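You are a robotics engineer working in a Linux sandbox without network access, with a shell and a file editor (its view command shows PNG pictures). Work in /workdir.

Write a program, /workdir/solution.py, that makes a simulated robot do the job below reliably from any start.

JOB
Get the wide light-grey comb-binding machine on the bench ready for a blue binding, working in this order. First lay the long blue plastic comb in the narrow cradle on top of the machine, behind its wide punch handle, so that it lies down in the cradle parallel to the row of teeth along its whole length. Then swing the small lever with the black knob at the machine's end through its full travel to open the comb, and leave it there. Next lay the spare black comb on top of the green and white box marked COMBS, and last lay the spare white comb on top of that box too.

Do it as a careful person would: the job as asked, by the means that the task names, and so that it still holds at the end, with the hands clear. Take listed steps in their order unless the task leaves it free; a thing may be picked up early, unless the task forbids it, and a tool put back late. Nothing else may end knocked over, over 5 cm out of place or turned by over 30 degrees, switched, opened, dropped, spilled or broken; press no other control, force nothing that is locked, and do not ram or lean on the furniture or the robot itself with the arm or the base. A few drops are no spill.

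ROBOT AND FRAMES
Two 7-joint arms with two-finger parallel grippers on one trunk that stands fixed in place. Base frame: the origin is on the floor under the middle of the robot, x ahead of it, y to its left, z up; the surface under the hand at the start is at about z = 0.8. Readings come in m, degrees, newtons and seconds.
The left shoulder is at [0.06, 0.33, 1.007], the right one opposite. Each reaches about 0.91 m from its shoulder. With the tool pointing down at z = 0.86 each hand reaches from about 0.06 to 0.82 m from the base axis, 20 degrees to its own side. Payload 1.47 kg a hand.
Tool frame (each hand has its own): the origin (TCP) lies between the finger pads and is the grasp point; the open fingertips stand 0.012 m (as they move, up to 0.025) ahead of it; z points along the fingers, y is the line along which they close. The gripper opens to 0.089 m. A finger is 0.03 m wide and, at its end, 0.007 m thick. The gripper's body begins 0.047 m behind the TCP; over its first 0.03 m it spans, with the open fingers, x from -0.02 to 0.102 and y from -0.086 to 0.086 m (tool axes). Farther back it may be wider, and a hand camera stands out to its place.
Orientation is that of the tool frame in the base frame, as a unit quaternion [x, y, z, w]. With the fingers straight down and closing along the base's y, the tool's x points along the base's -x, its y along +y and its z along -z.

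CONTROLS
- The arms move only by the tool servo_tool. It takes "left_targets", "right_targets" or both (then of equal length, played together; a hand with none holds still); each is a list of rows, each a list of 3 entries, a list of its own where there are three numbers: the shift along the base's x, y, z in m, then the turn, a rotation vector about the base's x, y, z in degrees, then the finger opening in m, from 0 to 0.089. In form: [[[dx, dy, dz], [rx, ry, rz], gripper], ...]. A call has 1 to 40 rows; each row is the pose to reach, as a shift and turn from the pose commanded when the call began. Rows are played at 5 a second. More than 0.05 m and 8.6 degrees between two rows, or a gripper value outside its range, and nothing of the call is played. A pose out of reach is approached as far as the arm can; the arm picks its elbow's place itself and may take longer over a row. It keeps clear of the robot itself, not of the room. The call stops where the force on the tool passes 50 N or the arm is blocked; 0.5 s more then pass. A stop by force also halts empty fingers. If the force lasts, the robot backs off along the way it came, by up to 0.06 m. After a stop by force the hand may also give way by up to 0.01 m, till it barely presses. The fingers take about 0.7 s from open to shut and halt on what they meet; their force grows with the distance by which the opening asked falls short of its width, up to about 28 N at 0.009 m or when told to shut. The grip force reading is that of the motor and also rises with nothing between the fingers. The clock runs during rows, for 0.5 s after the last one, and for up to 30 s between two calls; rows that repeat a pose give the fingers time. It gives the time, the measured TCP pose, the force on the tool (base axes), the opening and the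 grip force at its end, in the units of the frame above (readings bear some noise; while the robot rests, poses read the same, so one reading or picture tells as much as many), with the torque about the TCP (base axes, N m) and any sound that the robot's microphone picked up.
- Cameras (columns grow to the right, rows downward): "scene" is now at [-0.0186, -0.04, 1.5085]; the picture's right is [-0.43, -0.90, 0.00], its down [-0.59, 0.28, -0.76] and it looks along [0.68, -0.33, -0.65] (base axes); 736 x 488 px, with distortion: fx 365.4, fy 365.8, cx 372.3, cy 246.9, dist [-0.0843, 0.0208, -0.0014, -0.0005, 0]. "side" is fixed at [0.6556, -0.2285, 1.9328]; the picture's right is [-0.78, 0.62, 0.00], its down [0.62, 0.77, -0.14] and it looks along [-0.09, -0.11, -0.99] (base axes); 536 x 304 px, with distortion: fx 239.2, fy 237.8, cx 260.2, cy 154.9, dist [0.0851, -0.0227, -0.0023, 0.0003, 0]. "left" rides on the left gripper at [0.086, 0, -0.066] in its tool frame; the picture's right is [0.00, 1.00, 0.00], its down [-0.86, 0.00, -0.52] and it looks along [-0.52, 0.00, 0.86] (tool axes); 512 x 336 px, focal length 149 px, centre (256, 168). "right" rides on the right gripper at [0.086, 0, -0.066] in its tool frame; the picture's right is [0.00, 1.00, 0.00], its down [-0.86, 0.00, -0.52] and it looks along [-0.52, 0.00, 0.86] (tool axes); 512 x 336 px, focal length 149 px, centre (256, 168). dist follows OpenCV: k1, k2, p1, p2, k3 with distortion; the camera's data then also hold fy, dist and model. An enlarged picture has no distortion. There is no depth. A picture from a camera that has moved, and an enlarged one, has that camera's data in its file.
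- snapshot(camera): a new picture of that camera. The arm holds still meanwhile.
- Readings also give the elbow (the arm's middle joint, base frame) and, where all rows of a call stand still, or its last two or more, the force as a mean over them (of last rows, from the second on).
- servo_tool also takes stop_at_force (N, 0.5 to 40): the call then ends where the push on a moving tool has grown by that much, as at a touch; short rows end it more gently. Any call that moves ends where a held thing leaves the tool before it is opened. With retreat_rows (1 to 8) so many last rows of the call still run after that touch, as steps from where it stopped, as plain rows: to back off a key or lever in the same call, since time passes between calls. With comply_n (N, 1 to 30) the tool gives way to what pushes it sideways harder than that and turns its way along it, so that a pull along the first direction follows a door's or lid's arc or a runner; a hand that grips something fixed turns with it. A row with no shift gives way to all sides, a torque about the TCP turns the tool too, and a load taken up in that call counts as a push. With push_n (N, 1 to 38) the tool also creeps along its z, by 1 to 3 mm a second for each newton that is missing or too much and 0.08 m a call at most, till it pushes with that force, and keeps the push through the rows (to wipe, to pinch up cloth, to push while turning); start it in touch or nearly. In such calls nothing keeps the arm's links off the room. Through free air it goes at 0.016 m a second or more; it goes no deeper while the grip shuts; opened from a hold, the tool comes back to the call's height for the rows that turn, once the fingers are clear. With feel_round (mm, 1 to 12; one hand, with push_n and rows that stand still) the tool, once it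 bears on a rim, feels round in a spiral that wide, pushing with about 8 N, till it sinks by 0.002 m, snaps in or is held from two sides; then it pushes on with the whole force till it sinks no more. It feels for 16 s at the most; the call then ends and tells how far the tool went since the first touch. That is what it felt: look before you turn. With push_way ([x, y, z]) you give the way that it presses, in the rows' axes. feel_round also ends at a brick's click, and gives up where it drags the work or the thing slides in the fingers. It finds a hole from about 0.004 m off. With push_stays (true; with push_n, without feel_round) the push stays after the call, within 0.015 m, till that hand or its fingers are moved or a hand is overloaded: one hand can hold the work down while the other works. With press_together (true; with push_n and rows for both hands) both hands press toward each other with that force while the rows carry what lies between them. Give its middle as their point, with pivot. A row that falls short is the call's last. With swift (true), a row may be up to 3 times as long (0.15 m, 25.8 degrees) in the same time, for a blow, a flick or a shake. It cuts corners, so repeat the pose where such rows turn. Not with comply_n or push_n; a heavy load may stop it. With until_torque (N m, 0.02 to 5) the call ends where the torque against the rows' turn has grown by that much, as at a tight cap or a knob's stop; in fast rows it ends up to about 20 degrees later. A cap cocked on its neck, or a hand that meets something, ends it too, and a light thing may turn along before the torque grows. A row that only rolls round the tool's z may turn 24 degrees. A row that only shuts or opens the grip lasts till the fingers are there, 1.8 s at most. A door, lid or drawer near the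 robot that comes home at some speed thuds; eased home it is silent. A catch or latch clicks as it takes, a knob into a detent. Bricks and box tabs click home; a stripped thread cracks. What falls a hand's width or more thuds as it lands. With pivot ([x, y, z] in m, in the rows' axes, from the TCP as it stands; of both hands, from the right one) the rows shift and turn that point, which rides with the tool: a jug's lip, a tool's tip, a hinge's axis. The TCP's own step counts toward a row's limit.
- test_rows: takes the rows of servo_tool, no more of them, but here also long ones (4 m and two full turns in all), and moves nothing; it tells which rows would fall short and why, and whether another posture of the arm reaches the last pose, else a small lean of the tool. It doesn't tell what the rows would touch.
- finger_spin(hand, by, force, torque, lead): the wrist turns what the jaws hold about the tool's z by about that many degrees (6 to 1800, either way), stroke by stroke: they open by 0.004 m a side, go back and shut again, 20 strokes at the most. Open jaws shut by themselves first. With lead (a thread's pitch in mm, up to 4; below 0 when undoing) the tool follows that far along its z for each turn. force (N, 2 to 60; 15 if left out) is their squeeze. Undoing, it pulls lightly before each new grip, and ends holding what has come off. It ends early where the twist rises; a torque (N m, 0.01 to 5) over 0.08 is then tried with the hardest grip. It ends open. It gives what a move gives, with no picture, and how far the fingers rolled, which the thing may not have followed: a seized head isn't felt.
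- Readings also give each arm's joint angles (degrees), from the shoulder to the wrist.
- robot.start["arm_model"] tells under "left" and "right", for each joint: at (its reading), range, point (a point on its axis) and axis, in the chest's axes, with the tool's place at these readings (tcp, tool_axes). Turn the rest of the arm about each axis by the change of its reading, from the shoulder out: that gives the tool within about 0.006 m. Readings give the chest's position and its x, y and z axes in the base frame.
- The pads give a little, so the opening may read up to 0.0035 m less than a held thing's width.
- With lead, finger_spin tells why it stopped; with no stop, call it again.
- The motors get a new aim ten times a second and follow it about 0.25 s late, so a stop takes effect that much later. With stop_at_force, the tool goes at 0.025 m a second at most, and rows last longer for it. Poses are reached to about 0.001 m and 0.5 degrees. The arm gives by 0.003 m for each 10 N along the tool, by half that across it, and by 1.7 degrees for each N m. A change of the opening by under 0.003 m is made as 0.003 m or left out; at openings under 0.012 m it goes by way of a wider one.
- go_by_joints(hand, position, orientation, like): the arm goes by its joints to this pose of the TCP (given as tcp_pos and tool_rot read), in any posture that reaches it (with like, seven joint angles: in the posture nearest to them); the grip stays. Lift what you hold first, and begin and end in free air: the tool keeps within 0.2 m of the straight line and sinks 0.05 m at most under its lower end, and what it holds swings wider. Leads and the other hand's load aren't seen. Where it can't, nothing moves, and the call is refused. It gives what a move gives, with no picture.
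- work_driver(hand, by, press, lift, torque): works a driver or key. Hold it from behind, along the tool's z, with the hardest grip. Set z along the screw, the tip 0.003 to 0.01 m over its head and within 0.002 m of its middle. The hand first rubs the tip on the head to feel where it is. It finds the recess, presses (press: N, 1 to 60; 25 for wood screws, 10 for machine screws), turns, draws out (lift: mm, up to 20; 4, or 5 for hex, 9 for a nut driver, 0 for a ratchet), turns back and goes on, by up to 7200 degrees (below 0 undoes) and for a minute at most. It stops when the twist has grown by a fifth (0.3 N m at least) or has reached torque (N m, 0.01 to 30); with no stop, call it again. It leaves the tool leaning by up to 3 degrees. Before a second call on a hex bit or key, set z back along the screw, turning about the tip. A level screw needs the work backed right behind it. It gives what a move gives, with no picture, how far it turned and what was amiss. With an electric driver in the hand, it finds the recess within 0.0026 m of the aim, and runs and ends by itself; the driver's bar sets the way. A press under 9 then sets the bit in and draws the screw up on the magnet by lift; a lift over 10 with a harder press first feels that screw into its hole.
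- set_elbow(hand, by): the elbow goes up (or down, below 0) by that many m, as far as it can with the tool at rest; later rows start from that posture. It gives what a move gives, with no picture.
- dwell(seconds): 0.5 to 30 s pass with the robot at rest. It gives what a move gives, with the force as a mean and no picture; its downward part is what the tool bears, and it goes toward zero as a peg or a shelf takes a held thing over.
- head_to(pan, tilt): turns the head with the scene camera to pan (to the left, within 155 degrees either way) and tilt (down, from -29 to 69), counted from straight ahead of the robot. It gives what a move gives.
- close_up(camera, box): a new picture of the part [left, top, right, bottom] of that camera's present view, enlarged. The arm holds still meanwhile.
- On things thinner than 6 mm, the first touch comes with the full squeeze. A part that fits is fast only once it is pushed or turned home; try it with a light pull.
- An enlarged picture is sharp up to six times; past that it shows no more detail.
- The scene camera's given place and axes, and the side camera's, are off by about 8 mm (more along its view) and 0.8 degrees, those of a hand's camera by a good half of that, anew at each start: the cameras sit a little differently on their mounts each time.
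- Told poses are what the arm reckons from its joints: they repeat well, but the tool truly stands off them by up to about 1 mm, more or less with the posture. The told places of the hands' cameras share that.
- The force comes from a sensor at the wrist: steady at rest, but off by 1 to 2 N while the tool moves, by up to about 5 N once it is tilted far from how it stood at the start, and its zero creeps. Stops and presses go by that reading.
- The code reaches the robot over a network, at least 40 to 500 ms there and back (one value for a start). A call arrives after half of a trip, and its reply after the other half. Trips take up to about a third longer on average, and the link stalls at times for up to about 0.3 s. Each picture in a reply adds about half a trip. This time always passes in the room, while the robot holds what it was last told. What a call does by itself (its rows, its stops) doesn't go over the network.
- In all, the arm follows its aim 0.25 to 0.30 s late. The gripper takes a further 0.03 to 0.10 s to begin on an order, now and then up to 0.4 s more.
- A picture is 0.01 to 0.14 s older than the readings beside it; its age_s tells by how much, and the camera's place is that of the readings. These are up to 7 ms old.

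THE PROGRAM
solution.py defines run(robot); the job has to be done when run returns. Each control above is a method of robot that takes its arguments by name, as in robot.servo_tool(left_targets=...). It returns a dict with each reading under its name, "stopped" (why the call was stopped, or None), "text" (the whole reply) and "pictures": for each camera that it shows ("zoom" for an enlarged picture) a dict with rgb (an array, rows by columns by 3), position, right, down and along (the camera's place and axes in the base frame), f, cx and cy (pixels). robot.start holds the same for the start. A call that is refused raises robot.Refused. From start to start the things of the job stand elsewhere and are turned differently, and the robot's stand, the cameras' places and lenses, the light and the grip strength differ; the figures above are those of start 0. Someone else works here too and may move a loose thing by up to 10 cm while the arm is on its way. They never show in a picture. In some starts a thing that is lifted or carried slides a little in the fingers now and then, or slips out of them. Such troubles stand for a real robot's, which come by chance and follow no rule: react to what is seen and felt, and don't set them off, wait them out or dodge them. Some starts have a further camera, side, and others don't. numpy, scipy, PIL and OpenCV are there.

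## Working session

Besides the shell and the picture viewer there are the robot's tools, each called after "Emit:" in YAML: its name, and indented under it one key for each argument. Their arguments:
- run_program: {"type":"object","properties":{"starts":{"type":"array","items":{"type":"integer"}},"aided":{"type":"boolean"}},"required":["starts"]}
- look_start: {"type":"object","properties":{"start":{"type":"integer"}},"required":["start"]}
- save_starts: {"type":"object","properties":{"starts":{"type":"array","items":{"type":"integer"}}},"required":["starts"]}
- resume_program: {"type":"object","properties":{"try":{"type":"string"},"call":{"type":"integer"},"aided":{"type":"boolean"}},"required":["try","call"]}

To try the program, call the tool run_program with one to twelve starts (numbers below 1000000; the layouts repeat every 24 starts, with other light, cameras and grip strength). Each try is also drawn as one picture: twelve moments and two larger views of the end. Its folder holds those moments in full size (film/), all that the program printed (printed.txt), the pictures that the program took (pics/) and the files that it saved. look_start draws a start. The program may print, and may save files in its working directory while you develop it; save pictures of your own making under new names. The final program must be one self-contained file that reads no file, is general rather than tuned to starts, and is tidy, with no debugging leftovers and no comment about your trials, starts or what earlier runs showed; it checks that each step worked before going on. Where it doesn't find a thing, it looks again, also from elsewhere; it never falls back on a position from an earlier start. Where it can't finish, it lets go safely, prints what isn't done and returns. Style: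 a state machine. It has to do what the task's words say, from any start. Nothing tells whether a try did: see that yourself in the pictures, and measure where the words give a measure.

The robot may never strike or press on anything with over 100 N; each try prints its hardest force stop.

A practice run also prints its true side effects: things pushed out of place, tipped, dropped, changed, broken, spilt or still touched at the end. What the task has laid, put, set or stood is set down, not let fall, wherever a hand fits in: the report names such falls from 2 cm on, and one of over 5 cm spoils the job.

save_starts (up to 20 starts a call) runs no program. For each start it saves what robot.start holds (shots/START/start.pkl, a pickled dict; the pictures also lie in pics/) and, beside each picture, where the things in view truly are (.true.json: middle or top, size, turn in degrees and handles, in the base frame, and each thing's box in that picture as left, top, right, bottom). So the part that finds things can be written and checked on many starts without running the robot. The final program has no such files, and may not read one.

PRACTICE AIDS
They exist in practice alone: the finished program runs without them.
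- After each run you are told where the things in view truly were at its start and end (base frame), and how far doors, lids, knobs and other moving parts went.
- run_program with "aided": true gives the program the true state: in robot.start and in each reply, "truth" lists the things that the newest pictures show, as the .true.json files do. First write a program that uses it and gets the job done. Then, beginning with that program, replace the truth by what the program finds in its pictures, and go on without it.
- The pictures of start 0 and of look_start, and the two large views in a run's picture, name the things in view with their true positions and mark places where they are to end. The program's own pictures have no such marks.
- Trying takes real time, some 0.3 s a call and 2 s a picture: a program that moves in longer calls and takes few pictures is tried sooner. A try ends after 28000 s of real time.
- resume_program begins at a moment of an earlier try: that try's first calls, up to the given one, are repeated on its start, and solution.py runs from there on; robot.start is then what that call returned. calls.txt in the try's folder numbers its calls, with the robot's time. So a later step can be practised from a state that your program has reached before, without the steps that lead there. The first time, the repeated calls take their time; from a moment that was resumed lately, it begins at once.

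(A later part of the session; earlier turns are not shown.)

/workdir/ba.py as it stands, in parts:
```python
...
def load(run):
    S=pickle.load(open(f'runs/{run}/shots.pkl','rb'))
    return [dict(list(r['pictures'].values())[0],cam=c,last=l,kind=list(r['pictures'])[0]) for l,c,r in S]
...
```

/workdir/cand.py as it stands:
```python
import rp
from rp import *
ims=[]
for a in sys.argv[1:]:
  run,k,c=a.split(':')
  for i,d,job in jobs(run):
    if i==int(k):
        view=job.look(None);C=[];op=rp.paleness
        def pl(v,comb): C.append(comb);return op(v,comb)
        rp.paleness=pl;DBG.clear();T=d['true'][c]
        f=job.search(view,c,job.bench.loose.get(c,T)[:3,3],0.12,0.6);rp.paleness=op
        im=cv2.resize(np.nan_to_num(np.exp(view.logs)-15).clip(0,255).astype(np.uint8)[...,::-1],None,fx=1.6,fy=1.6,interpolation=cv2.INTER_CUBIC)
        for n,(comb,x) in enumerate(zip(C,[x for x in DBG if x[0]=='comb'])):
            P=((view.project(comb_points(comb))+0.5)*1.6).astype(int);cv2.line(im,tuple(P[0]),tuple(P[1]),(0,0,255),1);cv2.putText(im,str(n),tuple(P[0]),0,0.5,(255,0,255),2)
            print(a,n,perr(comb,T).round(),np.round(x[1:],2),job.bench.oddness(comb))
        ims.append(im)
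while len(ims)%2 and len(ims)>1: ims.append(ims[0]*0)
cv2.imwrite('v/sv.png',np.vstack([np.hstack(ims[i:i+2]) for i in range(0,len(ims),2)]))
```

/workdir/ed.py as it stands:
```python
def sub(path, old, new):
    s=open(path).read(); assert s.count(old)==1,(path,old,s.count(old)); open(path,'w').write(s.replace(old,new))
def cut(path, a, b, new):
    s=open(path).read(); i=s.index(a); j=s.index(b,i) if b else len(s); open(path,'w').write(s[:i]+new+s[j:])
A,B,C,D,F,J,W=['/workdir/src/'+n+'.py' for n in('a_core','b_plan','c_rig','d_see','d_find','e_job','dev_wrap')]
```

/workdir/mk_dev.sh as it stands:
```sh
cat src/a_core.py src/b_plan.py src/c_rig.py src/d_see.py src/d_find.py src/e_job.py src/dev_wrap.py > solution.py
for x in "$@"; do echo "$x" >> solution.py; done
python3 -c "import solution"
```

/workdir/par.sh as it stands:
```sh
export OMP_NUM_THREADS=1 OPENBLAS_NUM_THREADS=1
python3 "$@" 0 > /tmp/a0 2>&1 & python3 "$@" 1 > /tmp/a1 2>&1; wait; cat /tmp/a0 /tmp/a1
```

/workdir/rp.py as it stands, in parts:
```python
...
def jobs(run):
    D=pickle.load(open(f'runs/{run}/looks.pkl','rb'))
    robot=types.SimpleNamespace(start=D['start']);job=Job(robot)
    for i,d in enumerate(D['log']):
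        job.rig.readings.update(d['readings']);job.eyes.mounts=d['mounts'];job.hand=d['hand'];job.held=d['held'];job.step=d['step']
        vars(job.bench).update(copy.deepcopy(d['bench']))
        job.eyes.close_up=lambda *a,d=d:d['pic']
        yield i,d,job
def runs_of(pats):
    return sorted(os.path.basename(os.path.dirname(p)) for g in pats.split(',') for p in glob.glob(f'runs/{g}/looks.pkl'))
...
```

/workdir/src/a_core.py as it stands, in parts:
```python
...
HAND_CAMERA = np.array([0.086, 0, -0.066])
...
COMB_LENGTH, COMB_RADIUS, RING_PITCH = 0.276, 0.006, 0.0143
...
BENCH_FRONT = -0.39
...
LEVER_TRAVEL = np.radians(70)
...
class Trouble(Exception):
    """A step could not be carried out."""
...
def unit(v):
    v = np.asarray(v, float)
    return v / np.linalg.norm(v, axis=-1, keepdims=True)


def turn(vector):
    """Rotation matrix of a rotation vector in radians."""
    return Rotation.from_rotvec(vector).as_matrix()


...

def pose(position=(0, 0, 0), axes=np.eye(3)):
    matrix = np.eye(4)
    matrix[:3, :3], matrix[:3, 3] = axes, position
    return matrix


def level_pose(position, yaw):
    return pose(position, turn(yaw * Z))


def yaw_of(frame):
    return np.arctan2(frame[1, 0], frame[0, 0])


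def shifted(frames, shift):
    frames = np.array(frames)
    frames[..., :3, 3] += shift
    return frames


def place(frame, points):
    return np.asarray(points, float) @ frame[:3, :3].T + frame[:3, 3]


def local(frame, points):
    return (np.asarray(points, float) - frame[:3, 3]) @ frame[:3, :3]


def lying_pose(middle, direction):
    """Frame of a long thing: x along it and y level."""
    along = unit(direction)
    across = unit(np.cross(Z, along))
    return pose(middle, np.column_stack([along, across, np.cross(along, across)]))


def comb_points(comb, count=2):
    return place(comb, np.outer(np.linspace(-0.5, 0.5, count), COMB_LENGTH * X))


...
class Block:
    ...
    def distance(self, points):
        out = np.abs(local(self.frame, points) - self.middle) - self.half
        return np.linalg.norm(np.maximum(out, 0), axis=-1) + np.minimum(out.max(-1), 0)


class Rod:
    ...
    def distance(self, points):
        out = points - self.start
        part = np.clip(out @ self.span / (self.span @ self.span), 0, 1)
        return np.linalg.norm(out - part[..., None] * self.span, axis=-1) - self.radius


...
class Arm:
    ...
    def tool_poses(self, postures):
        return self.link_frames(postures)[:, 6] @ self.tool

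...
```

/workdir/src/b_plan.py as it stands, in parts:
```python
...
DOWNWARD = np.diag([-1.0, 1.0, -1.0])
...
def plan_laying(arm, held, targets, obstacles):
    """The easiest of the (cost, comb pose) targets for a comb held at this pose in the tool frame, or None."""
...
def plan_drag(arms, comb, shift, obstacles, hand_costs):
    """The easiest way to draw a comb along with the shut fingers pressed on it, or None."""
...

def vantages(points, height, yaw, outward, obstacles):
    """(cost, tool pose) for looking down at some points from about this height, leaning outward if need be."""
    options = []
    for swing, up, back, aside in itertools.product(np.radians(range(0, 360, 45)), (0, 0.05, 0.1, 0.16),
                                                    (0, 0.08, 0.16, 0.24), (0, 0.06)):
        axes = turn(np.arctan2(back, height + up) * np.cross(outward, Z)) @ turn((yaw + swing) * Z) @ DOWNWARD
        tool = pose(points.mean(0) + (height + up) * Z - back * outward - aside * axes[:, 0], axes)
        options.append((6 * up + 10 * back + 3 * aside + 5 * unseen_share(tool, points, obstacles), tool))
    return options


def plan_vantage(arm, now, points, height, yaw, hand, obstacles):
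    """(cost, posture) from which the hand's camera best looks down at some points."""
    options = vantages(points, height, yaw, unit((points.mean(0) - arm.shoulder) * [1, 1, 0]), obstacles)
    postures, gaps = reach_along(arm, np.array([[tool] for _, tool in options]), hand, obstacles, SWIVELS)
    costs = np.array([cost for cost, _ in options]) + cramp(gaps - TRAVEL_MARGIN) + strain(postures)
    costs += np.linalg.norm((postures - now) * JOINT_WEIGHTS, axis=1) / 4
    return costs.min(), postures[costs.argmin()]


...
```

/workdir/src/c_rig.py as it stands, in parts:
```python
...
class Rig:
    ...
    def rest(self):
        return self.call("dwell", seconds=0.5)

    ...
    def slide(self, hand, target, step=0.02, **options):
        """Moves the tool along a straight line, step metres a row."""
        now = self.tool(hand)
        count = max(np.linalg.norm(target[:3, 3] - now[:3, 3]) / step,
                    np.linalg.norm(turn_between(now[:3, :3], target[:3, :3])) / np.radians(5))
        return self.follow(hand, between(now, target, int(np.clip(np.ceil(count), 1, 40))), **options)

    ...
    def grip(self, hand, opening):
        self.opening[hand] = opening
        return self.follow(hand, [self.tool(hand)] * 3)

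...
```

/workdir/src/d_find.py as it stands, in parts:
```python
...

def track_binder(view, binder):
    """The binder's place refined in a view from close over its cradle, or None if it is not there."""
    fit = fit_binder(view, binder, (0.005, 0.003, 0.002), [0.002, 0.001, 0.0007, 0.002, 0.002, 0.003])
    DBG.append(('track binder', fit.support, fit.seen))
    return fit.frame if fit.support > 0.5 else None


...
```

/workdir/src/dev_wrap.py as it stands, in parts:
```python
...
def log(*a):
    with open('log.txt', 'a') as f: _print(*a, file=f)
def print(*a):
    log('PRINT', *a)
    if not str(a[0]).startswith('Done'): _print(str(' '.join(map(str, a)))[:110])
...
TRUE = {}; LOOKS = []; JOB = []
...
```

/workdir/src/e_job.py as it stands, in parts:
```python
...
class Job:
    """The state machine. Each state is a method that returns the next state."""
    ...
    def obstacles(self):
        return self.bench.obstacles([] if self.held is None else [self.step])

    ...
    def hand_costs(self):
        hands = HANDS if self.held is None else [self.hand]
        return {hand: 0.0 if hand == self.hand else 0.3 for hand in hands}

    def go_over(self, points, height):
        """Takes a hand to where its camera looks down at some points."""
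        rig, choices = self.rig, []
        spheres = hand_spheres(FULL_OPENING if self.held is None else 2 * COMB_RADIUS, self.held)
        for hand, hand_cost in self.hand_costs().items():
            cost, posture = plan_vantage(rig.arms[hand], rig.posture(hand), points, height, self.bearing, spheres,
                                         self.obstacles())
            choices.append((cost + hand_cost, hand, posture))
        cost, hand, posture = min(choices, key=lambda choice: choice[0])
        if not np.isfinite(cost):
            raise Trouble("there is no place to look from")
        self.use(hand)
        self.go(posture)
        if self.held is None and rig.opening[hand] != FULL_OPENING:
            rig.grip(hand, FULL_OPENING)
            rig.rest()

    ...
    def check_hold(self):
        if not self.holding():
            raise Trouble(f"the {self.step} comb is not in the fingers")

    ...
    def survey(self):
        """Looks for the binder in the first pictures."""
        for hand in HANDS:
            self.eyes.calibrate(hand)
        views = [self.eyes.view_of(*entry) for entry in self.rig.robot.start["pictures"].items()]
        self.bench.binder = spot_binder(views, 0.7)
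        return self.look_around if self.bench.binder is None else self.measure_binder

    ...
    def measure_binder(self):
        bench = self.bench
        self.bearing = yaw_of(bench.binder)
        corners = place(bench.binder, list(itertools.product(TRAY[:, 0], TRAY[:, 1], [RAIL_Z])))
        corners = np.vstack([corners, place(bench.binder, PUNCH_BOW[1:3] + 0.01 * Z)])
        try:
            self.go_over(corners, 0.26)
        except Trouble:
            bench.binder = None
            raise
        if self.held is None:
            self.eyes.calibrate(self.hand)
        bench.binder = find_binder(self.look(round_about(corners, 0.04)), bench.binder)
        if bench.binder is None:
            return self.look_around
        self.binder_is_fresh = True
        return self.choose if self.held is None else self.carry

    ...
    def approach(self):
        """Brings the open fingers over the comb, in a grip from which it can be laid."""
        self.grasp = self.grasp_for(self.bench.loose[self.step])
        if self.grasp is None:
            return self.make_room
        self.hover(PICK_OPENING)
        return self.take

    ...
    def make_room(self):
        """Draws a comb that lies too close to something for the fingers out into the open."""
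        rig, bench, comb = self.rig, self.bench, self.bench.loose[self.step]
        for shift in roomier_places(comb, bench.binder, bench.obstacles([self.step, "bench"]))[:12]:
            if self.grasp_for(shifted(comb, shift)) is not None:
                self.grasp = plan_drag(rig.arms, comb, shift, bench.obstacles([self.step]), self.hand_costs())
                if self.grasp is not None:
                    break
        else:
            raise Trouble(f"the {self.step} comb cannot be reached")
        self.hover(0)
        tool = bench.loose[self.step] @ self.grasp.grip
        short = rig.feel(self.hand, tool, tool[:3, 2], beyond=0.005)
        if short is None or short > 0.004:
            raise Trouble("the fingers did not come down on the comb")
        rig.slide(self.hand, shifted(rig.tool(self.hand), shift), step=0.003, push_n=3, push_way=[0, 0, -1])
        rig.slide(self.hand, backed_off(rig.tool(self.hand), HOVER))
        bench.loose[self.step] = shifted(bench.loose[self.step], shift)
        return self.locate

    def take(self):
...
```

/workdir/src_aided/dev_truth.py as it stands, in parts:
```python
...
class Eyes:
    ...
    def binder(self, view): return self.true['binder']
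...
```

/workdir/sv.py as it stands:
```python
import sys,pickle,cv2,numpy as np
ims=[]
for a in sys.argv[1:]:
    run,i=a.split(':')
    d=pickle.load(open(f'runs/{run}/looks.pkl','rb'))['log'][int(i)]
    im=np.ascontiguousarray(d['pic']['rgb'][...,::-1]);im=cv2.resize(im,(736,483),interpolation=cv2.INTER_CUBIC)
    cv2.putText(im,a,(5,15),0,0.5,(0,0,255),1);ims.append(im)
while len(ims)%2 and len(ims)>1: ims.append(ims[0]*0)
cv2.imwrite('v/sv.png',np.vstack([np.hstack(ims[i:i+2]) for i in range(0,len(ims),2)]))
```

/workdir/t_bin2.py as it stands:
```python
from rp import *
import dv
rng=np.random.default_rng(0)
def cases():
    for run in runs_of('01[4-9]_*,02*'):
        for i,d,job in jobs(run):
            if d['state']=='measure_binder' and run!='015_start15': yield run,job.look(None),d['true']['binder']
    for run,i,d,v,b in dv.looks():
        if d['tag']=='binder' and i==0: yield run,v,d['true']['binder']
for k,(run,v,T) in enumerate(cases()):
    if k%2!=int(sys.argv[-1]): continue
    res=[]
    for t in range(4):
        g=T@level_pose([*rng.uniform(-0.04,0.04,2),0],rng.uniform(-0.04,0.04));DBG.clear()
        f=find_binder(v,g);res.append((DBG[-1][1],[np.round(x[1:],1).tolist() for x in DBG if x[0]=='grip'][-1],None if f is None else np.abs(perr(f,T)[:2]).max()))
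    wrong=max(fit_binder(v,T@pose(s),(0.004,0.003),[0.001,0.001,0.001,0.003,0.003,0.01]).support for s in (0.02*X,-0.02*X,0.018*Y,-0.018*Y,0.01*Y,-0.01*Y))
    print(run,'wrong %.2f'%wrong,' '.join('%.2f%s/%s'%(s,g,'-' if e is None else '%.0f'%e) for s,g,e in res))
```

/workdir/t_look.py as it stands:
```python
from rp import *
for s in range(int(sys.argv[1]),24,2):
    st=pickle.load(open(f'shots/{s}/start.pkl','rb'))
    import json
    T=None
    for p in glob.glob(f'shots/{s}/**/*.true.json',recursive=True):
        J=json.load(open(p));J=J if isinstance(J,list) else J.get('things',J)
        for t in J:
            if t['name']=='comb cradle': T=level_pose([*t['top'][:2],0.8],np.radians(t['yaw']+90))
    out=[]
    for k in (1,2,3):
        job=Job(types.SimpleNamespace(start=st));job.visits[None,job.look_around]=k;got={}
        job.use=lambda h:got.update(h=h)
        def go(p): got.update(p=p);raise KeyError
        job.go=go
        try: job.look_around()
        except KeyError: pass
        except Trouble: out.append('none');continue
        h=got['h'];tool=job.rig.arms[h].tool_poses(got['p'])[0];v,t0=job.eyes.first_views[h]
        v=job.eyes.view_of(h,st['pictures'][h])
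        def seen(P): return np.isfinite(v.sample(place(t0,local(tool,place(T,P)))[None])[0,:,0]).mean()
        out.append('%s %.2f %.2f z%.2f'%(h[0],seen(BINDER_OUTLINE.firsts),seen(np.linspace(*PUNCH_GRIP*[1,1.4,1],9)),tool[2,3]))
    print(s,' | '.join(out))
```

Emit:
run_program:
  starts: [15,42,23,41,46]
  aided: true

```text
start 15: the program ran to its end; ended at 390 s after 204 calls; force stops 0; side effects: none; picture: runs/017_start15/film.png
truly, at the start (base frame, m): binding comb middle [0.3, -0.53, 0.806], turned 0.0 degrees; comb cradle top [0.3, -0.85, 0.875], turned 180.0 degrees; comb opening lever middle [0.112, -0.84, 0.928], turned to 0.0 degrees (shut 0.0, open 70.0); binding comb middle [0.54, -0.72, 0.806], turned -90.0 degrees; comb box middle [0.672, -0.691, 0.83], turned 90.0 degrees; binding comb middle [0.58, -0.72, 0.806], turned -90.0 degrees; comb binder lever middle [0.3, -0.691, 1.011], turned to -0.0 degrees (shut 0.0, open 55.0); ink pad middle [-0.02, -0.786, 0.808], turned -180.0 degrees; time stamp print bar middle [-0.07, -1.036, 0.952], slid to -0.0 (shut 0.0, open 0.002); comb binder middle [0.3, -0.735, 0.846], turned 180.0 degrees; rubber stamp middle [-0.15, -0.776, 0.839], turned 180.0 degrees; time stamp machine middle [-0.07, -1.001, 0.875], turned 180.0 degrees
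truly, at the end (base frame, m): binding comb middle [0.3, -0.851, 0.881], turned 0.0 degrees; comb cradle top [0.3, -0.85, 0.875], turned 180.0 degrees; comb opening lever middle [0.112, -0.767, 0.877], turned to 70.0 degrees (shut 0.0, open 70.0); binding comb middle [0.653, -0.69, 0.866], turned -90.0 degrees; comb box middle [0.672, -0.691, 0.83], turned 90.0 degrees; binding comb middle [0.694, -0.693, 0.866], turned -90.0 degrees
truly, parts that move: comb opening lever turns from 0 (shut) to 70 (open) degrees: 0 at the start, 0 to 70 on the way, 70 at the end; comb binder lever turns from 0 (shut) to 55 (open) degrees: -0 at the start, -0 to -0 on the way, -0 at the end; time stamp print bar slides from 0 (shut) to 2 (open) mm: -0 at the start, -0 to -0 on the way, -0 at the end; check writer lever turns from 0 (shut) to 55 (open) degrees: -0 at the start, -0 to -0 on the way, -0 at the end; bench window right crank turns from 0 (shut) to 1440 (open) degrees: 0 at the start, 0 to 0 on the way, 0 at the end; sharpener crank turns from 0 (shut) to 360 (open) degrees: 0 at the start, 0 to 0 on the way, 0 at the end

start 42: the program ran to its end; ended at 346 s after 177 calls; force stops 0; side effects: none; picture: runs/017_start42/film.png
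truly, at the start (base frame, m): binding comb middle [0.25, -0.58, 0.806], turned 0.0 degrees; comb cradle top [0.25, -0.9, 0.875], turned 180.0 degrees; comb opening lever middle [0.062, -0.89, 0.928], turned to 0.0 degrees (shut 0.0, open 70.0); binding comb middle [0.49, -0.77, 0.806], turned -90.0 degrees; comb box middle [0.713, -0.629, 0.83], turned -153.0 degrees; binding comb middle [0.53, -0.77, 0.806], turned -90.0 degrees; comb binder lever middle [0.25, -0.741, 1.011], turned to -0.0 degrees (shut 0.0, open 55.0); comb binder middle [0.25, -0.785, 0.846], turned 180.0 degrees; ink pad middle [-0.07, -0.836, 0.808], turned 180.0 degrees; rubber stamp middle [-0.2, -0.826, 0.839], turned 180.0 degrees
truly, at the end (base frame, m): binding comb middle [0.248, -0.9, 0.881], turned 0.0 degrees; comb cradle top [0.25, -0.9, 0.875], turned 180.0 degrees; comb opening lever middle [0.062, -0.817, 0.877], turned to 70.0 degrees (shut 0.0, open 70.0); binding comb middle [0.721, -0.65, 0.866], turned 27.0 degrees; comb box middle [0.713, -0.629, 0.83], turned -153.0 degrees; binding comb middle [0.702, -0.61, 0.866], turned -152.0 degrees
truly, parts that move: comb opening lever turns from 0 (shut) to 70 (open) degrees: 0 at the start, 0 to 70 on the way, 70 at the end; comb binder lever turns from 0 (shut) to 55 (open) degrees: -0 at the start, -0 to -0 on the way, -0 at the end; time stamp print bar slides from 0 (shut) to 2 (open) mm: -0 at the start, -0 to -0 on the way, -0 at the end; check writer lever turns from 0 (shut) to 55 (open) degrees: -0 at the start, -0 to -0 on the way, -0 at the end; bench window right crank turns from 0 (shut) to 1440 (open) degrees: 0 at the start, 0 to 0 on the way, 0 at the end; sharpener crank turns from 0 (shut) to 360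 (open) degrees: 0 at the start, 0 to 0 on the way, 0 at the end

start 23: the program ran to its end; ended at 402 s after 206 calls; force stops 0; side effects: none; picture: runs/017_start23/film.png
truly, at the start (base frame, m): binding comb middle [0.33, 0.3, 0.806], turned 90.0 degrees; comb cradle top [0.65, 0.3, 0.875], turned -90.0 degrees; comb opening lever middle [0.64, 0.112, 0.928], turned to 0.0 degrees (shut 0.0, open 70.0); binding comb middle [0.52, 0.54, 0.806], turned 0.0 degrees; comb box middle [0.344, 0.774, 0.83], turned -97.0 degrees; binding comb middle [0.52, 0.58, 0.806], turned 0.0 degrees; comb binder lever middle [0.491, 0.3, 1.011], turned to -0.0 degrees (shut 0.0, open 55.0)
truly, at the end (base frame, m): binding comb middle [0.649, 0.299, 0.881], turned 90.0 degrees; comb cradle top [0.65, 0.3, 0.875], turned -90.0 degrees; comb opening lever middle [0.567, 0.112, 0.877], turned to 70.0 degrees (shut 0.0, open 70.0); binding comb middle [0.364, 0.771, 0.866], turned 83.0 degrees; comb box middle [0.344, 0.774, 0.83], turned -97.0 degrees; binding comb middle [0.323, 0.777, 0.866], turned 83.0 degrees
truly, parts that move: comb opening lever turns from 0 (shut) to 70 (open) degrees: 0 at the start, 0 to 70 on the way, 70 at the end; comb binder lever turns from 0 (shut) to 55 (open) degrees: -0 at the start, -0 to -0 on the way, -0 at the end; sharpener crank turns from 0 (shut) to 360 (open) degrees: 0 at the start, 0 to 0 on the way, 0 at the end; check writer lever turns from 0 (shut) to 55 (open) degrees: -0 at the start, -0 to -0 on the way, -0 at the end; time stamp print bar slides from 0 (shut) to 2 (open) mm: -0 at the start, -0 to -0 on the way, -0 at the end; bench window right crank turns from 0 (shut) to 1440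 (open) degrees: 0 at the start, 0 to 0 on the way, 0 at the end
take: the fingers did not come down beside the comb

start 41: the program ran to its end; ended at 463 s after 237 calls; force stops 0; side effects: none; picture: runs/017_start41/film.png
truly, at the start (base frame, m): binding comb middle [0.28, 0.05, 0.806], turned 90.0 degrees; comb cradle top [0.6, 0.05, 0.875], turned -90.0 degrees; comb opening lever middle [0.59, -0.138, 0.928], turned to 0.0 degrees (shut 0.0, open 70.0); binding comb middle [0.47, 0.29, 0.806], turned 0.0 degrees; comb box middle [0.442, 0.414, 0.83], turned 2.0 degrees; binding comb middle [0.47, 0.33, 0.806], turned 0.0 degrees; comb binder lever middle [0.441, 0.05, 1.011], turned to -0.0 degrees (shut 0.0, open 55.0); comb binder middle [0.485, 0.05, 0.846], turned -90.0 degrees
truly, at the end (base frame, m): binding comb middle [0.601, 0.052, 0.881], turned 90.0 degrees; comb cradle top [0.6, 0.05, 0.875], turned -90.0 degrees; comb opening lever middle [0.517, -0.138, 0.877], turned to 70.0 degrees (shut 0.0, open 70.0); binding comb middle [0.441, 0.436, 0.866], turned 2.0 degrees; comb box middle [0.442, 0.414, 0.83], turned 2.0 degrees; binding comb middle [0.445, 0.395, 0.866], turned 2.0 degrees
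truly, parts that move: comb opening lever turns from 0 (shut) to 70 (open) degrees: 0 at the start, 0 to 70 on the way, 70 at the end; comb binder lever turns from 0 (shut) to 55 (open) degrees: -0 at the start, -0 to -0 on the way, -0 at the end; time stamp print bar slides from 0 (shut) to 2 (open) mm: -0 at the start, -0 to -0 on the way, -0 at the end; sharpener crank turns from 0 (shut) to 360 (open) degrees: 0 at the start, 0 to 0 on the way, 0 at the end; check writer lever turns from 0 (shut) to 55 (open) degrees: -0 at the start, -0 to -0 on the way, -0 at the end; bench window right lock lever turns from 0 (shut) to 140 (open) degrees: -0 at the start, -0 to -0 on the way, -0 at the end; bench window right crank turns from 0 (shut) to 1440 (open) degrees: 0 at the start, 0 to 0 on the way, 0 at the end; seal embosser lever turns from 0 (shut) to 55 (open) degrees: -0 at the start, -0 to -0 on the way, -0 at the end
take: the white comb is not where it was

start 46: the program ran to its end; ended at 333 s after 194 calls; force stops 0; side effects: none; picture: runs/017_start46/film.png
truly, at the start (base frame, m): binding comb middle [0.28, -0.05, 0.806], turned 90.0 degrees; comb cradle top [0.6, -0.05, 0.875], turned -90.0 degrees; comb opening lever middle [0.59, -0.238, 0.928], turned to 0.0 degrees (shut 0.0, open 70.0); binding comb middle [0.47, 0.19, 0.806], turned 0.0 degrees; comb box middle [0.448, 0.339, 0.83], turned -174.0 degrees; binding comb middle [0.47, 0.23, 0.806], turned 0.0 degrees; comb binder lever middle [0.441, -0.05, 1.011], turned to -0.0 degrees (shut 0.0, open 55.0); comb binder middle [0.485, -0.05, 0.846], turned -90.0 degrees; ink pad middle [0.536, -0.37, 0.808], turned -90.0 degrees
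truly, at the end (base frame, m): binding comb middle [0.6, -0.05, 0.881], turned 90.0 degrees; comb cradle top [0.6, -0.05, 0.875], turned -90.0 degrees; comb opening lever middle [0.517, -0.238, 0.877], turned to 70.0 degrees (shut 0.0, open 70.0); binding comb middle [0.451, 0.316, 0.866], turned 6.0 degrees; comb box middle [0.448, 0.339, 0.83], turned -174.0 degrees; binding comb middle [0.437, 0.359, 0.866], turned 6.0 degrees
truly, parts that move: comb opening lever turns from 0 (shut) to 70 (open) degrees: 0 at the start, 0 to 70 on the way, 70 at the end; comb binder lever turns from 0 (shut) to 55 (open) degrees: -0 at the start, -0 to -0 on the way, -0 at the end; sharpener crank turns from 0 (shut) to 360 (open) degrees: 0 at the start, 0 to 0 on the way, 0 at the end; check writer lever turns from 0 (shut) to 55 (open) degrees: -0 at the start, -0 to -0 on the way, -0 at the end; time stamp print bar slides from 0 (shut) to 2 (open) mm: -0 at the start, -0 to -0 on the way, -0 at the end; seal embosser lever turns from 0 (shut) to 55 (open) degrees: -0 at the start, -0 to -0 on the way, -0 at the end; bench window right lock lever turns from 0 (shut) to 140 (open) degrees: -0 at the start, -0 to -0 on the way, -0 at the end; heavy stapler lever turns from 0 (shut) to 55 (open) degrees: -0 at the start, -0 to -0 on the way, -0 at the end
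```

```bash
cd /workdir && python3 sm.py '017_*' | cut -c1-140; grep -h 'TRUE.*off' runs/01[4-7]*/log.txt | awk '{gsub(/[][]/," ");print}' | awk '($4*$4+$5*$5)>400' | sort | uniq -c | head -20
```

```text
== 017_start15 surv look_around meas find BLUE swin COMB loca appr make COMB revi fini
  spot_binder #1 None mount[1.0,1.0] mount[0.96,1.0] votes[0.01,0.19,0.19,0.23,0.27,0.47]
  plan_grasp #28 None
  plan_grasp #28 None
  plan_grasp #28 None
  plan_grasp #28 None
  plan_grasp #28 None
  plan_grasp #28 None
  plan_grasp #28 None
  plan_grasp #28 None
  find_box #31 [-4.2, -1.6, 0.0, -0.5, 0.0] box[0.88,0.77,0.94]
END 390 cpu 137
== 017_start23 surv meas find loca appr take ! reco BLUE swin COMB COMB revi fini
PRINT take: the fingers did not come down beside the comb
  find_comb #10 ('white', [-58.1, 2.9, 0.0, -0.3, 0.0]) comb[0.38,0.95,0.77,0.55]
END 402 cpu 115
== 017_start41 surv meas find BLUE swin COMB loca appr make loca appr take ! reco COMB revi fini
  find_comb #5 ('black', [-5.3, 1.4, 0.0, 2.3, 0.0]) comb[0.55,0.9,0.83,0.71]
  plan_grasp #27 None
  track_comb #34 None track[0.21,0.31,6.91,0.54]
PRINT take: the white comb is not where it was
END 462 cpu 134
== 017_start42 surv look_around meas find BLUE swin COMB COMB revi fini
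  spot_binder #1 None mount[1.0,1.0] mount[1.0,1.0] votes[0.2,0.1,0.31,0.15,0.42,0.45]
  find_comb #32 ('white', [13.1, 2.8, 0.0, -0.4, 0.0]) comb[0.58,0.83,1.1,1.1] comb[0.38,0.83,0.84,0.57]
END 346 cpu 105
== 017_start46 surv meas find BLUE swin COMB COMB revi fini
  find_binder #2 [-4.4, 0.9, 0.0, 0.3, 0.0] grip[2.15,0.0] grip[2.15,0.0] grip[2.17,0.0] grip[2.04,-1.0] binder[0.67,1.0]
  track_comb #29 [11.7, 0.6, 0.0, 0.5, 0.0] track[0.33,0.49,0.48,0.12] wave[0.8]
  track_comb #30 [9.1, -0.3, 0.0, 0.1, 0.0] track[0.11,0.22,0.95,0.18] wave[0.54]
END 333 cpu 99
      1    TRUE black off  -55.  15.   0.  tilt 0
      1    TRUE blue off   53. -36.   0.  tilt 0
      1    TRUE blue off  -53. -84.   0.  tilt 0
      1    TRUE blue off  16. 75.  0.  tilt 0
      1    TRUE white off  -11.  66.   0.  tilt 0
      1    TRUE white off  -27.  15.   0.  tilt 0
```

```bash
cd /workdir && cat > t_cam.py <<'E'
from rp import *
for run in runs_of(sys.argv[1]):
    L=[l for l in open(f'runs/{run}/log.txt') if 'find_binder' in l or 'track_binder' in l]
    for i,d,job in jobs(run):
        if d['state']=='measure_binder':
            T=d['true']['binder'];print(run[4:],local(T,d['pic']['position']),(np.array(d['pic']['along'])@T[:3,:3]),' '.join(l[l.index('['):l.index(']')].replace(' 0.0,','').replace(', 0.0','')+l[l.rindex('['):-1] for l in L[:2]));break
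E
python3 t_cam.py '014_start10,016_start[0124]*,017_*' | grep -v '^start15 .*None'
```

```text
start10 [-0.27 -0.06  0.44] [ 0.67  0.13 -0.73] [-1.5, 0.2, 0.1[0.73,1.0] [-0.7, 0.3[0.67,0.44]
start0 [-0.13 -0.02  0.54] [-0.31  0.09 -0.95] [-1.5, -2.2, 0.1[0.92,1.0] [-1.8, -2.0, 0.1[0.84,0.39]
start11 [-0.14 -0.01  0.5 ] [-0.25  0.03 -0.97] [-1.1, -0.2, 0.3[0.9,1.0] [-1.0, 0.3[0.78,0.42]
start16 [-0.05  0.    0.53] [-0.52 -0.   -0.86] [0.5, -0.8, 0.5[0.93,1.0] [-0.6, -0.5, 0.5[0.82,0.42]
start23 [-0.06 -0.    0.53] [-0.52  0.   -0.86] [-2.2, -0.5, -0.3[0.93,1.0] [-0.5, -0.4, -0.3[0.8,0.39]
start42 [-0.05 -0.    0.53] [-0.52  0.   -0.86] [1.9, -2.5, -0.1[0.92,1.0]
start15 [-0.05  0.    0.53] [-0.52  0.   -0.85] [2.5, 0.9, -0.1[0.94,1.0] [0.8, 1.0, -0.1[0.82,0.41]
start23 [-0.06 -0.    0.53] [-0.52  0.   -0.85] [-2.2, -0.1, -0.3[0.93,1.0] [-0.4, -0.3[0.81,0.39]
start41 [-0.29 -0.07  0.46] [ 0.69  0.16 -0.71] [2.2, 2.5, -0.0[0.87,1.0] [1.4, 2.9, -0.0[0.92,0.42]
start42 [-0.05 -0.    0.53] [-0.52 -0.   -0.86] [2.1, -2.0[0.91,1.0] [-0.2, -1.9, -0.0[0.83,0.41]
start46 [-0.29  0.07  0.46] [ 0.69 -0.16 -0.71] [-4.4, 0.9, 0.3[0.67,1.0] [-0.3, 1.0, 0.4[0.72,0.41]
```

```bash
cd /workdir && python3 - <<'E'
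from ed import *
sub(B,'''def vantages(points, height, yaw, outward, obstacles):''','''def vantages(points, height, yaws, outward, obstacles):''')
sub(B,'''    for swing, up, back, aside in itertools.product(np.radians(range(0, 360, 45)), (0, 0.05, 0.1, 0.16),
                                                    (0, 0.08, 0.16, 0.24), (0, 0.06)):
        axes = turn(np.arctan2(back, height + up) * np.cross(outward, Z)) @ turn((yaw + swing) * Z) @ DOWNWARD''','''    for yaw, up, back, aside in itertools.product(yaws, (0, 0.05, 0.1, 0.16), (0, 0.08, 0.16, 0.24), (0, 0.06)):
        axes = turn(np.arctan2(back, height + up) * np.cross(outward, Z)) @ turn(yaw * Z) @ DOWNWARD''')
sub(B,"def plan_vantage(arm, now, points, height, yaw, hand, obstacles):","def plan_vantage(arm, now, points, height, yaws, hand, obstacles):")
sub(B,"vantages(points, height, yaw, unit(","vantages(points, height, yaws, unit(")
sub(J,'''    def go_over(self, points, height):
        """Takes a hand to where its camera looks down at some points."""
        rig, choices = self.rig, []
''','''    def go_over(self, points, height, swings=range(0, 360, 45)):
        """Takes a hand to where its camera looks down at some points, turned from the bearing by one of the swings."""
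        rig, yaws, choices = self.rig, self.bearing + np.radians(swings), []
''')
sub(J,'''points, height, self.bearing, spheres,
                                         self.obstacles())''','''points, height, yaws, spheres, self.obstacles())''')
sub(J,"self.go_over(corners, 0.26)","self.go_over(corners, 0.26, swings=(150, 180, 210))")
E
cat > t_mc.py <<'E'
"""planning Monte Carlo over displaced combs: t_mc.py N seed part"""
from rp import *
import json
N=int(sys.argv[1]);rng=np.random.default_rng(int(sys.argv[2])*2+int(sys.argv[3]))
def truth(s):
    o={}
    for p in glob.glob(f'shots/{s}/**/*.true.json',recursive=True):
        J=json.load(open(p));J=J if isinstance(J,list) else J.get('things',J)
        for t in J:
            if t['name']=='comb cradle': o['binder']=level_pose([*t['top'][:2],0.8],np.radians(t['yaw']+90))
            if t['name']=='comb box': o['box']=level_pose(t['centre'],np.radians(t['yaw']))
    return o
class Got(Exception): pass
def setup(s,step):
    st=pickle.load(open(f'shots/{s}/start.pkl','rb'));job=Job(types.SimpleNamespace(start=st));T=truth(s);B=job.bench.binder=T['binder'];job.bearing=yaw_of(B)
    L=job.bench.loose=dict(box=T['box'],blue=B@lying_pose([-0.32,0,0.006],Y),black=B@lying_pose([-0.13,0.24,0.006],X),white=B@lying_pose([-0.13,0.28,0.006],X))
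    if step!='blue': L['blue']=B@lying_pose([0,0,0.081],Y);job.bench.lever=LEVER_TRAVEL
    if step=='white': L['black']=T['box']@pose((0,rng.choice([-1,1])*0.021,0.036))
    job.step=step;return job
if __name__=='__main__':
  cnt=collections.Counter()
  for n in range(N):
    s=int(rng.integers(24));step=['blue','black','white'][n%3];job=setup(s,step);b=job.bench;c0=b.loose[step]
    obs=b.obstacles([step,'bench'])
    for _ in range(200):
        a=rng.uniform(0,7);sh=rng.uniform(0.03,0.1)*np.array([np.cos(a),np.sin(a),0]);c=shifted(c0,sh);P=comb_points(c,25)
        if min(o.distance(P).min() for o in obs)>COMB_RADIUS+0.002 and local(b.binder,c[:3,3])[0]>BENCH_FRONT+0.005: break
    b.loose[step]=c;job.setbacks[step]=1;t0=time.time()
    def hover(o): raise Got()
    job.hover=hover;res='fail'
    for tries in range(4):
        try:
            job.approach()
        except Got: res='grasp';break
        try: job.make_room()
        except Got: res='drag';break
        except Trouble: job.setbacks[step]+=1
    cnt[step,res,tries]+=1
    if res=='fail' or tries: print(s,step,(sh@b.binder[:3,:3]*1000).round(),res,tries,round(time.time()-t0),flush=True)
  print(sorted(cnt.items()))
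E
python3 - <<'E'
from t_mc import *
E
cat > t_v.py <<'E'
import sys;sys.argv+=['0','0','0'][len(sys.argv)-1:]
from t_mc import *
for s in range(24):
    job=setup(s,'blue');got={}
    job.use=lambda h:got.update(h=h)
    def go(p): got.update(p=p);raise KeyError
    job.go=go;B=job.bench.binder;job.bench.loose={}
    try: job.measure_binder()
    except KeyError: print(s,got['h'][0],local(B,place(job.rig.arms[got['h']].tool_poses(got['p'])[0],HAND_CAMERA)),end=' ')
E
python3 t_v.py 2>&1 | tail -3; time sh par.sh t_mc.py 45 1
```

```text
0 r [-0.05 -0.    0.53] 1 l [-0.13  0.07  0.54] 2 r [-0.13 -0.07  0.54] 3 l [-0.05  0.    0.53] 4 l [-0.05  0.    0.53] 5 r [-0.05 -0.    0.53] 6 l [-0.13  0.07  0.54] 7 l [-0.05 -0.    0.53] 8 l [-0.05  0.    0.53] 9 l [-0.05  0.    0.53] 10 r [-0.13 -0.07  0.54] 11 l [-0.05 -0.    0.53] 12 r [-0.14 -0.05  0.54] 13 r [-0.05 -0.    0.53] 14 l [-0.05 -0.    0.53] 15 r [-0.05 -0.    0.53] 16 l [-0.05  0.    0.53] 17 r [-0.13 -0.07  0.54] 18 r [-0.05 -0.    0.53] 19 r [-0.14 -0.06  0.54] 20 r [-0.13 -0.07  0.54] 21 r [-0.13 -0.07  0.54] 22 l [-0.13  0.07  0.54] 23 l [-0.05  0.    0.53] [(('black', 'drag', 0), 5), (('black', 'grasp', 0), 10), (('blue', 'drag', 0), 1), (('blue', 'grasp', 0), 14), (('white', 'grasp', 0), 15)]
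[(('black', 'drag', 0), 5), (('black', 'grasp', 0), 10), (('blue', 'drag', 0), 3), (('blue', 'grasp', 0), 12), (('white', 'drag', 0), 2), (('white', 'grasp', 0), 13)]Traceback (most recent call last):
  File "<stdin>", line 1, in <module>
  File "/workdir/t_mc.py", line 4, in <module>
    N=int(sys.argv[1]);rng=np.random.default_rng(int(sys.argv[2])*2+int(sys.argv[3]))
          ~~~~~~~~^^^
IndexError: list index out of range

real	2m32.049s
user	4m5.436s
sys	0m0.625s
```

```bash
cd /workdir && python3 - <<'E'
from ed import *
sub(J,'''            raise Trouble(f"the {self.step} comb cannot be reached")
        self.hover(0)
''','''            raise Trouble(f"the {self.step} comb cannot be reached")
        self.drag(shift)
        return self.locate

    def drag(self, shift):
        rig, bench = self.rig, self.bench
        self.hover(0)
''')
sub(J,'''        bench.loose[self.step] = shifted(bench.loose[self.step], shift)
        return self.locate
''','''        bench.loose[self.step] = shifted(bench.loose[self.step], shift)
''')
open(W,'a').write('''SAB = {}
_approach, _carry = Job.approach, Job.carry
def scenario(self, kind):
    s = SAB.get(self.rig.robot.start['head pan, tilt'][0])
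    return SAB.pop(self.rig.robot.start['head pan, tilt'][0]) if s and s[0] == kind and s[1] == self.step else None
def approach(self):
    s = scenario(self, 'drag')
    if not s: return _approach(self)
    shift = self.bench.binder[:3, :3] @ [*s[2], 0]; log('PRINT sabotage drag')
    self.grasp = plan_drag(self.rig.arms, self.bench.loose[self.step], shift, self.bench.obstacles([self.step]), self.hand_costs())
    if self.grasp is not None: self.drag(shift)
    return self.locate
def carry(self):
    s = scenario(self, 'drop')
    if not s: return _carry(self)
    target = (self.bench.binder if s[2] == 'binder' else self.bench.loose['box']) @ level_pose(s[3], np.radians(s[4]))
    laying = plan_laying(self.rig.arms[self.hand], self.held, [(0.0, target)], self.obstacles()); log('PRINT sabotage drop', laying is not None)
    if laying is None: return _carry(self)
    self.go(laying.posture); self.rig.slide(self.hand, laying.tool); self.rig.grip(self.hand, 0.022); self.rig.rest(); self.rig.grip(self.hand, 0)
    TRUE[self.step] = target
    self.check_hold()
Job.approach, Job.carry = approach, carry
''')
E
sh mk_dev.sh "SAB = {26.9: ('drag','black',(0.03,-0.043)), -27.4: ('drag','black',(0.04,-0.035)), -59.3: ('drag','blue',(0.042,0.05)), 25.0: ('drop','blue','binder',(-0.275,0.02,0.06),105), 10.0: ('drop','black','box',(0.03,0.055,0.07),25), 22.7: ('drop','blue','binder',(0,0,0.125),102)}"
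```

```text
(no output)
```

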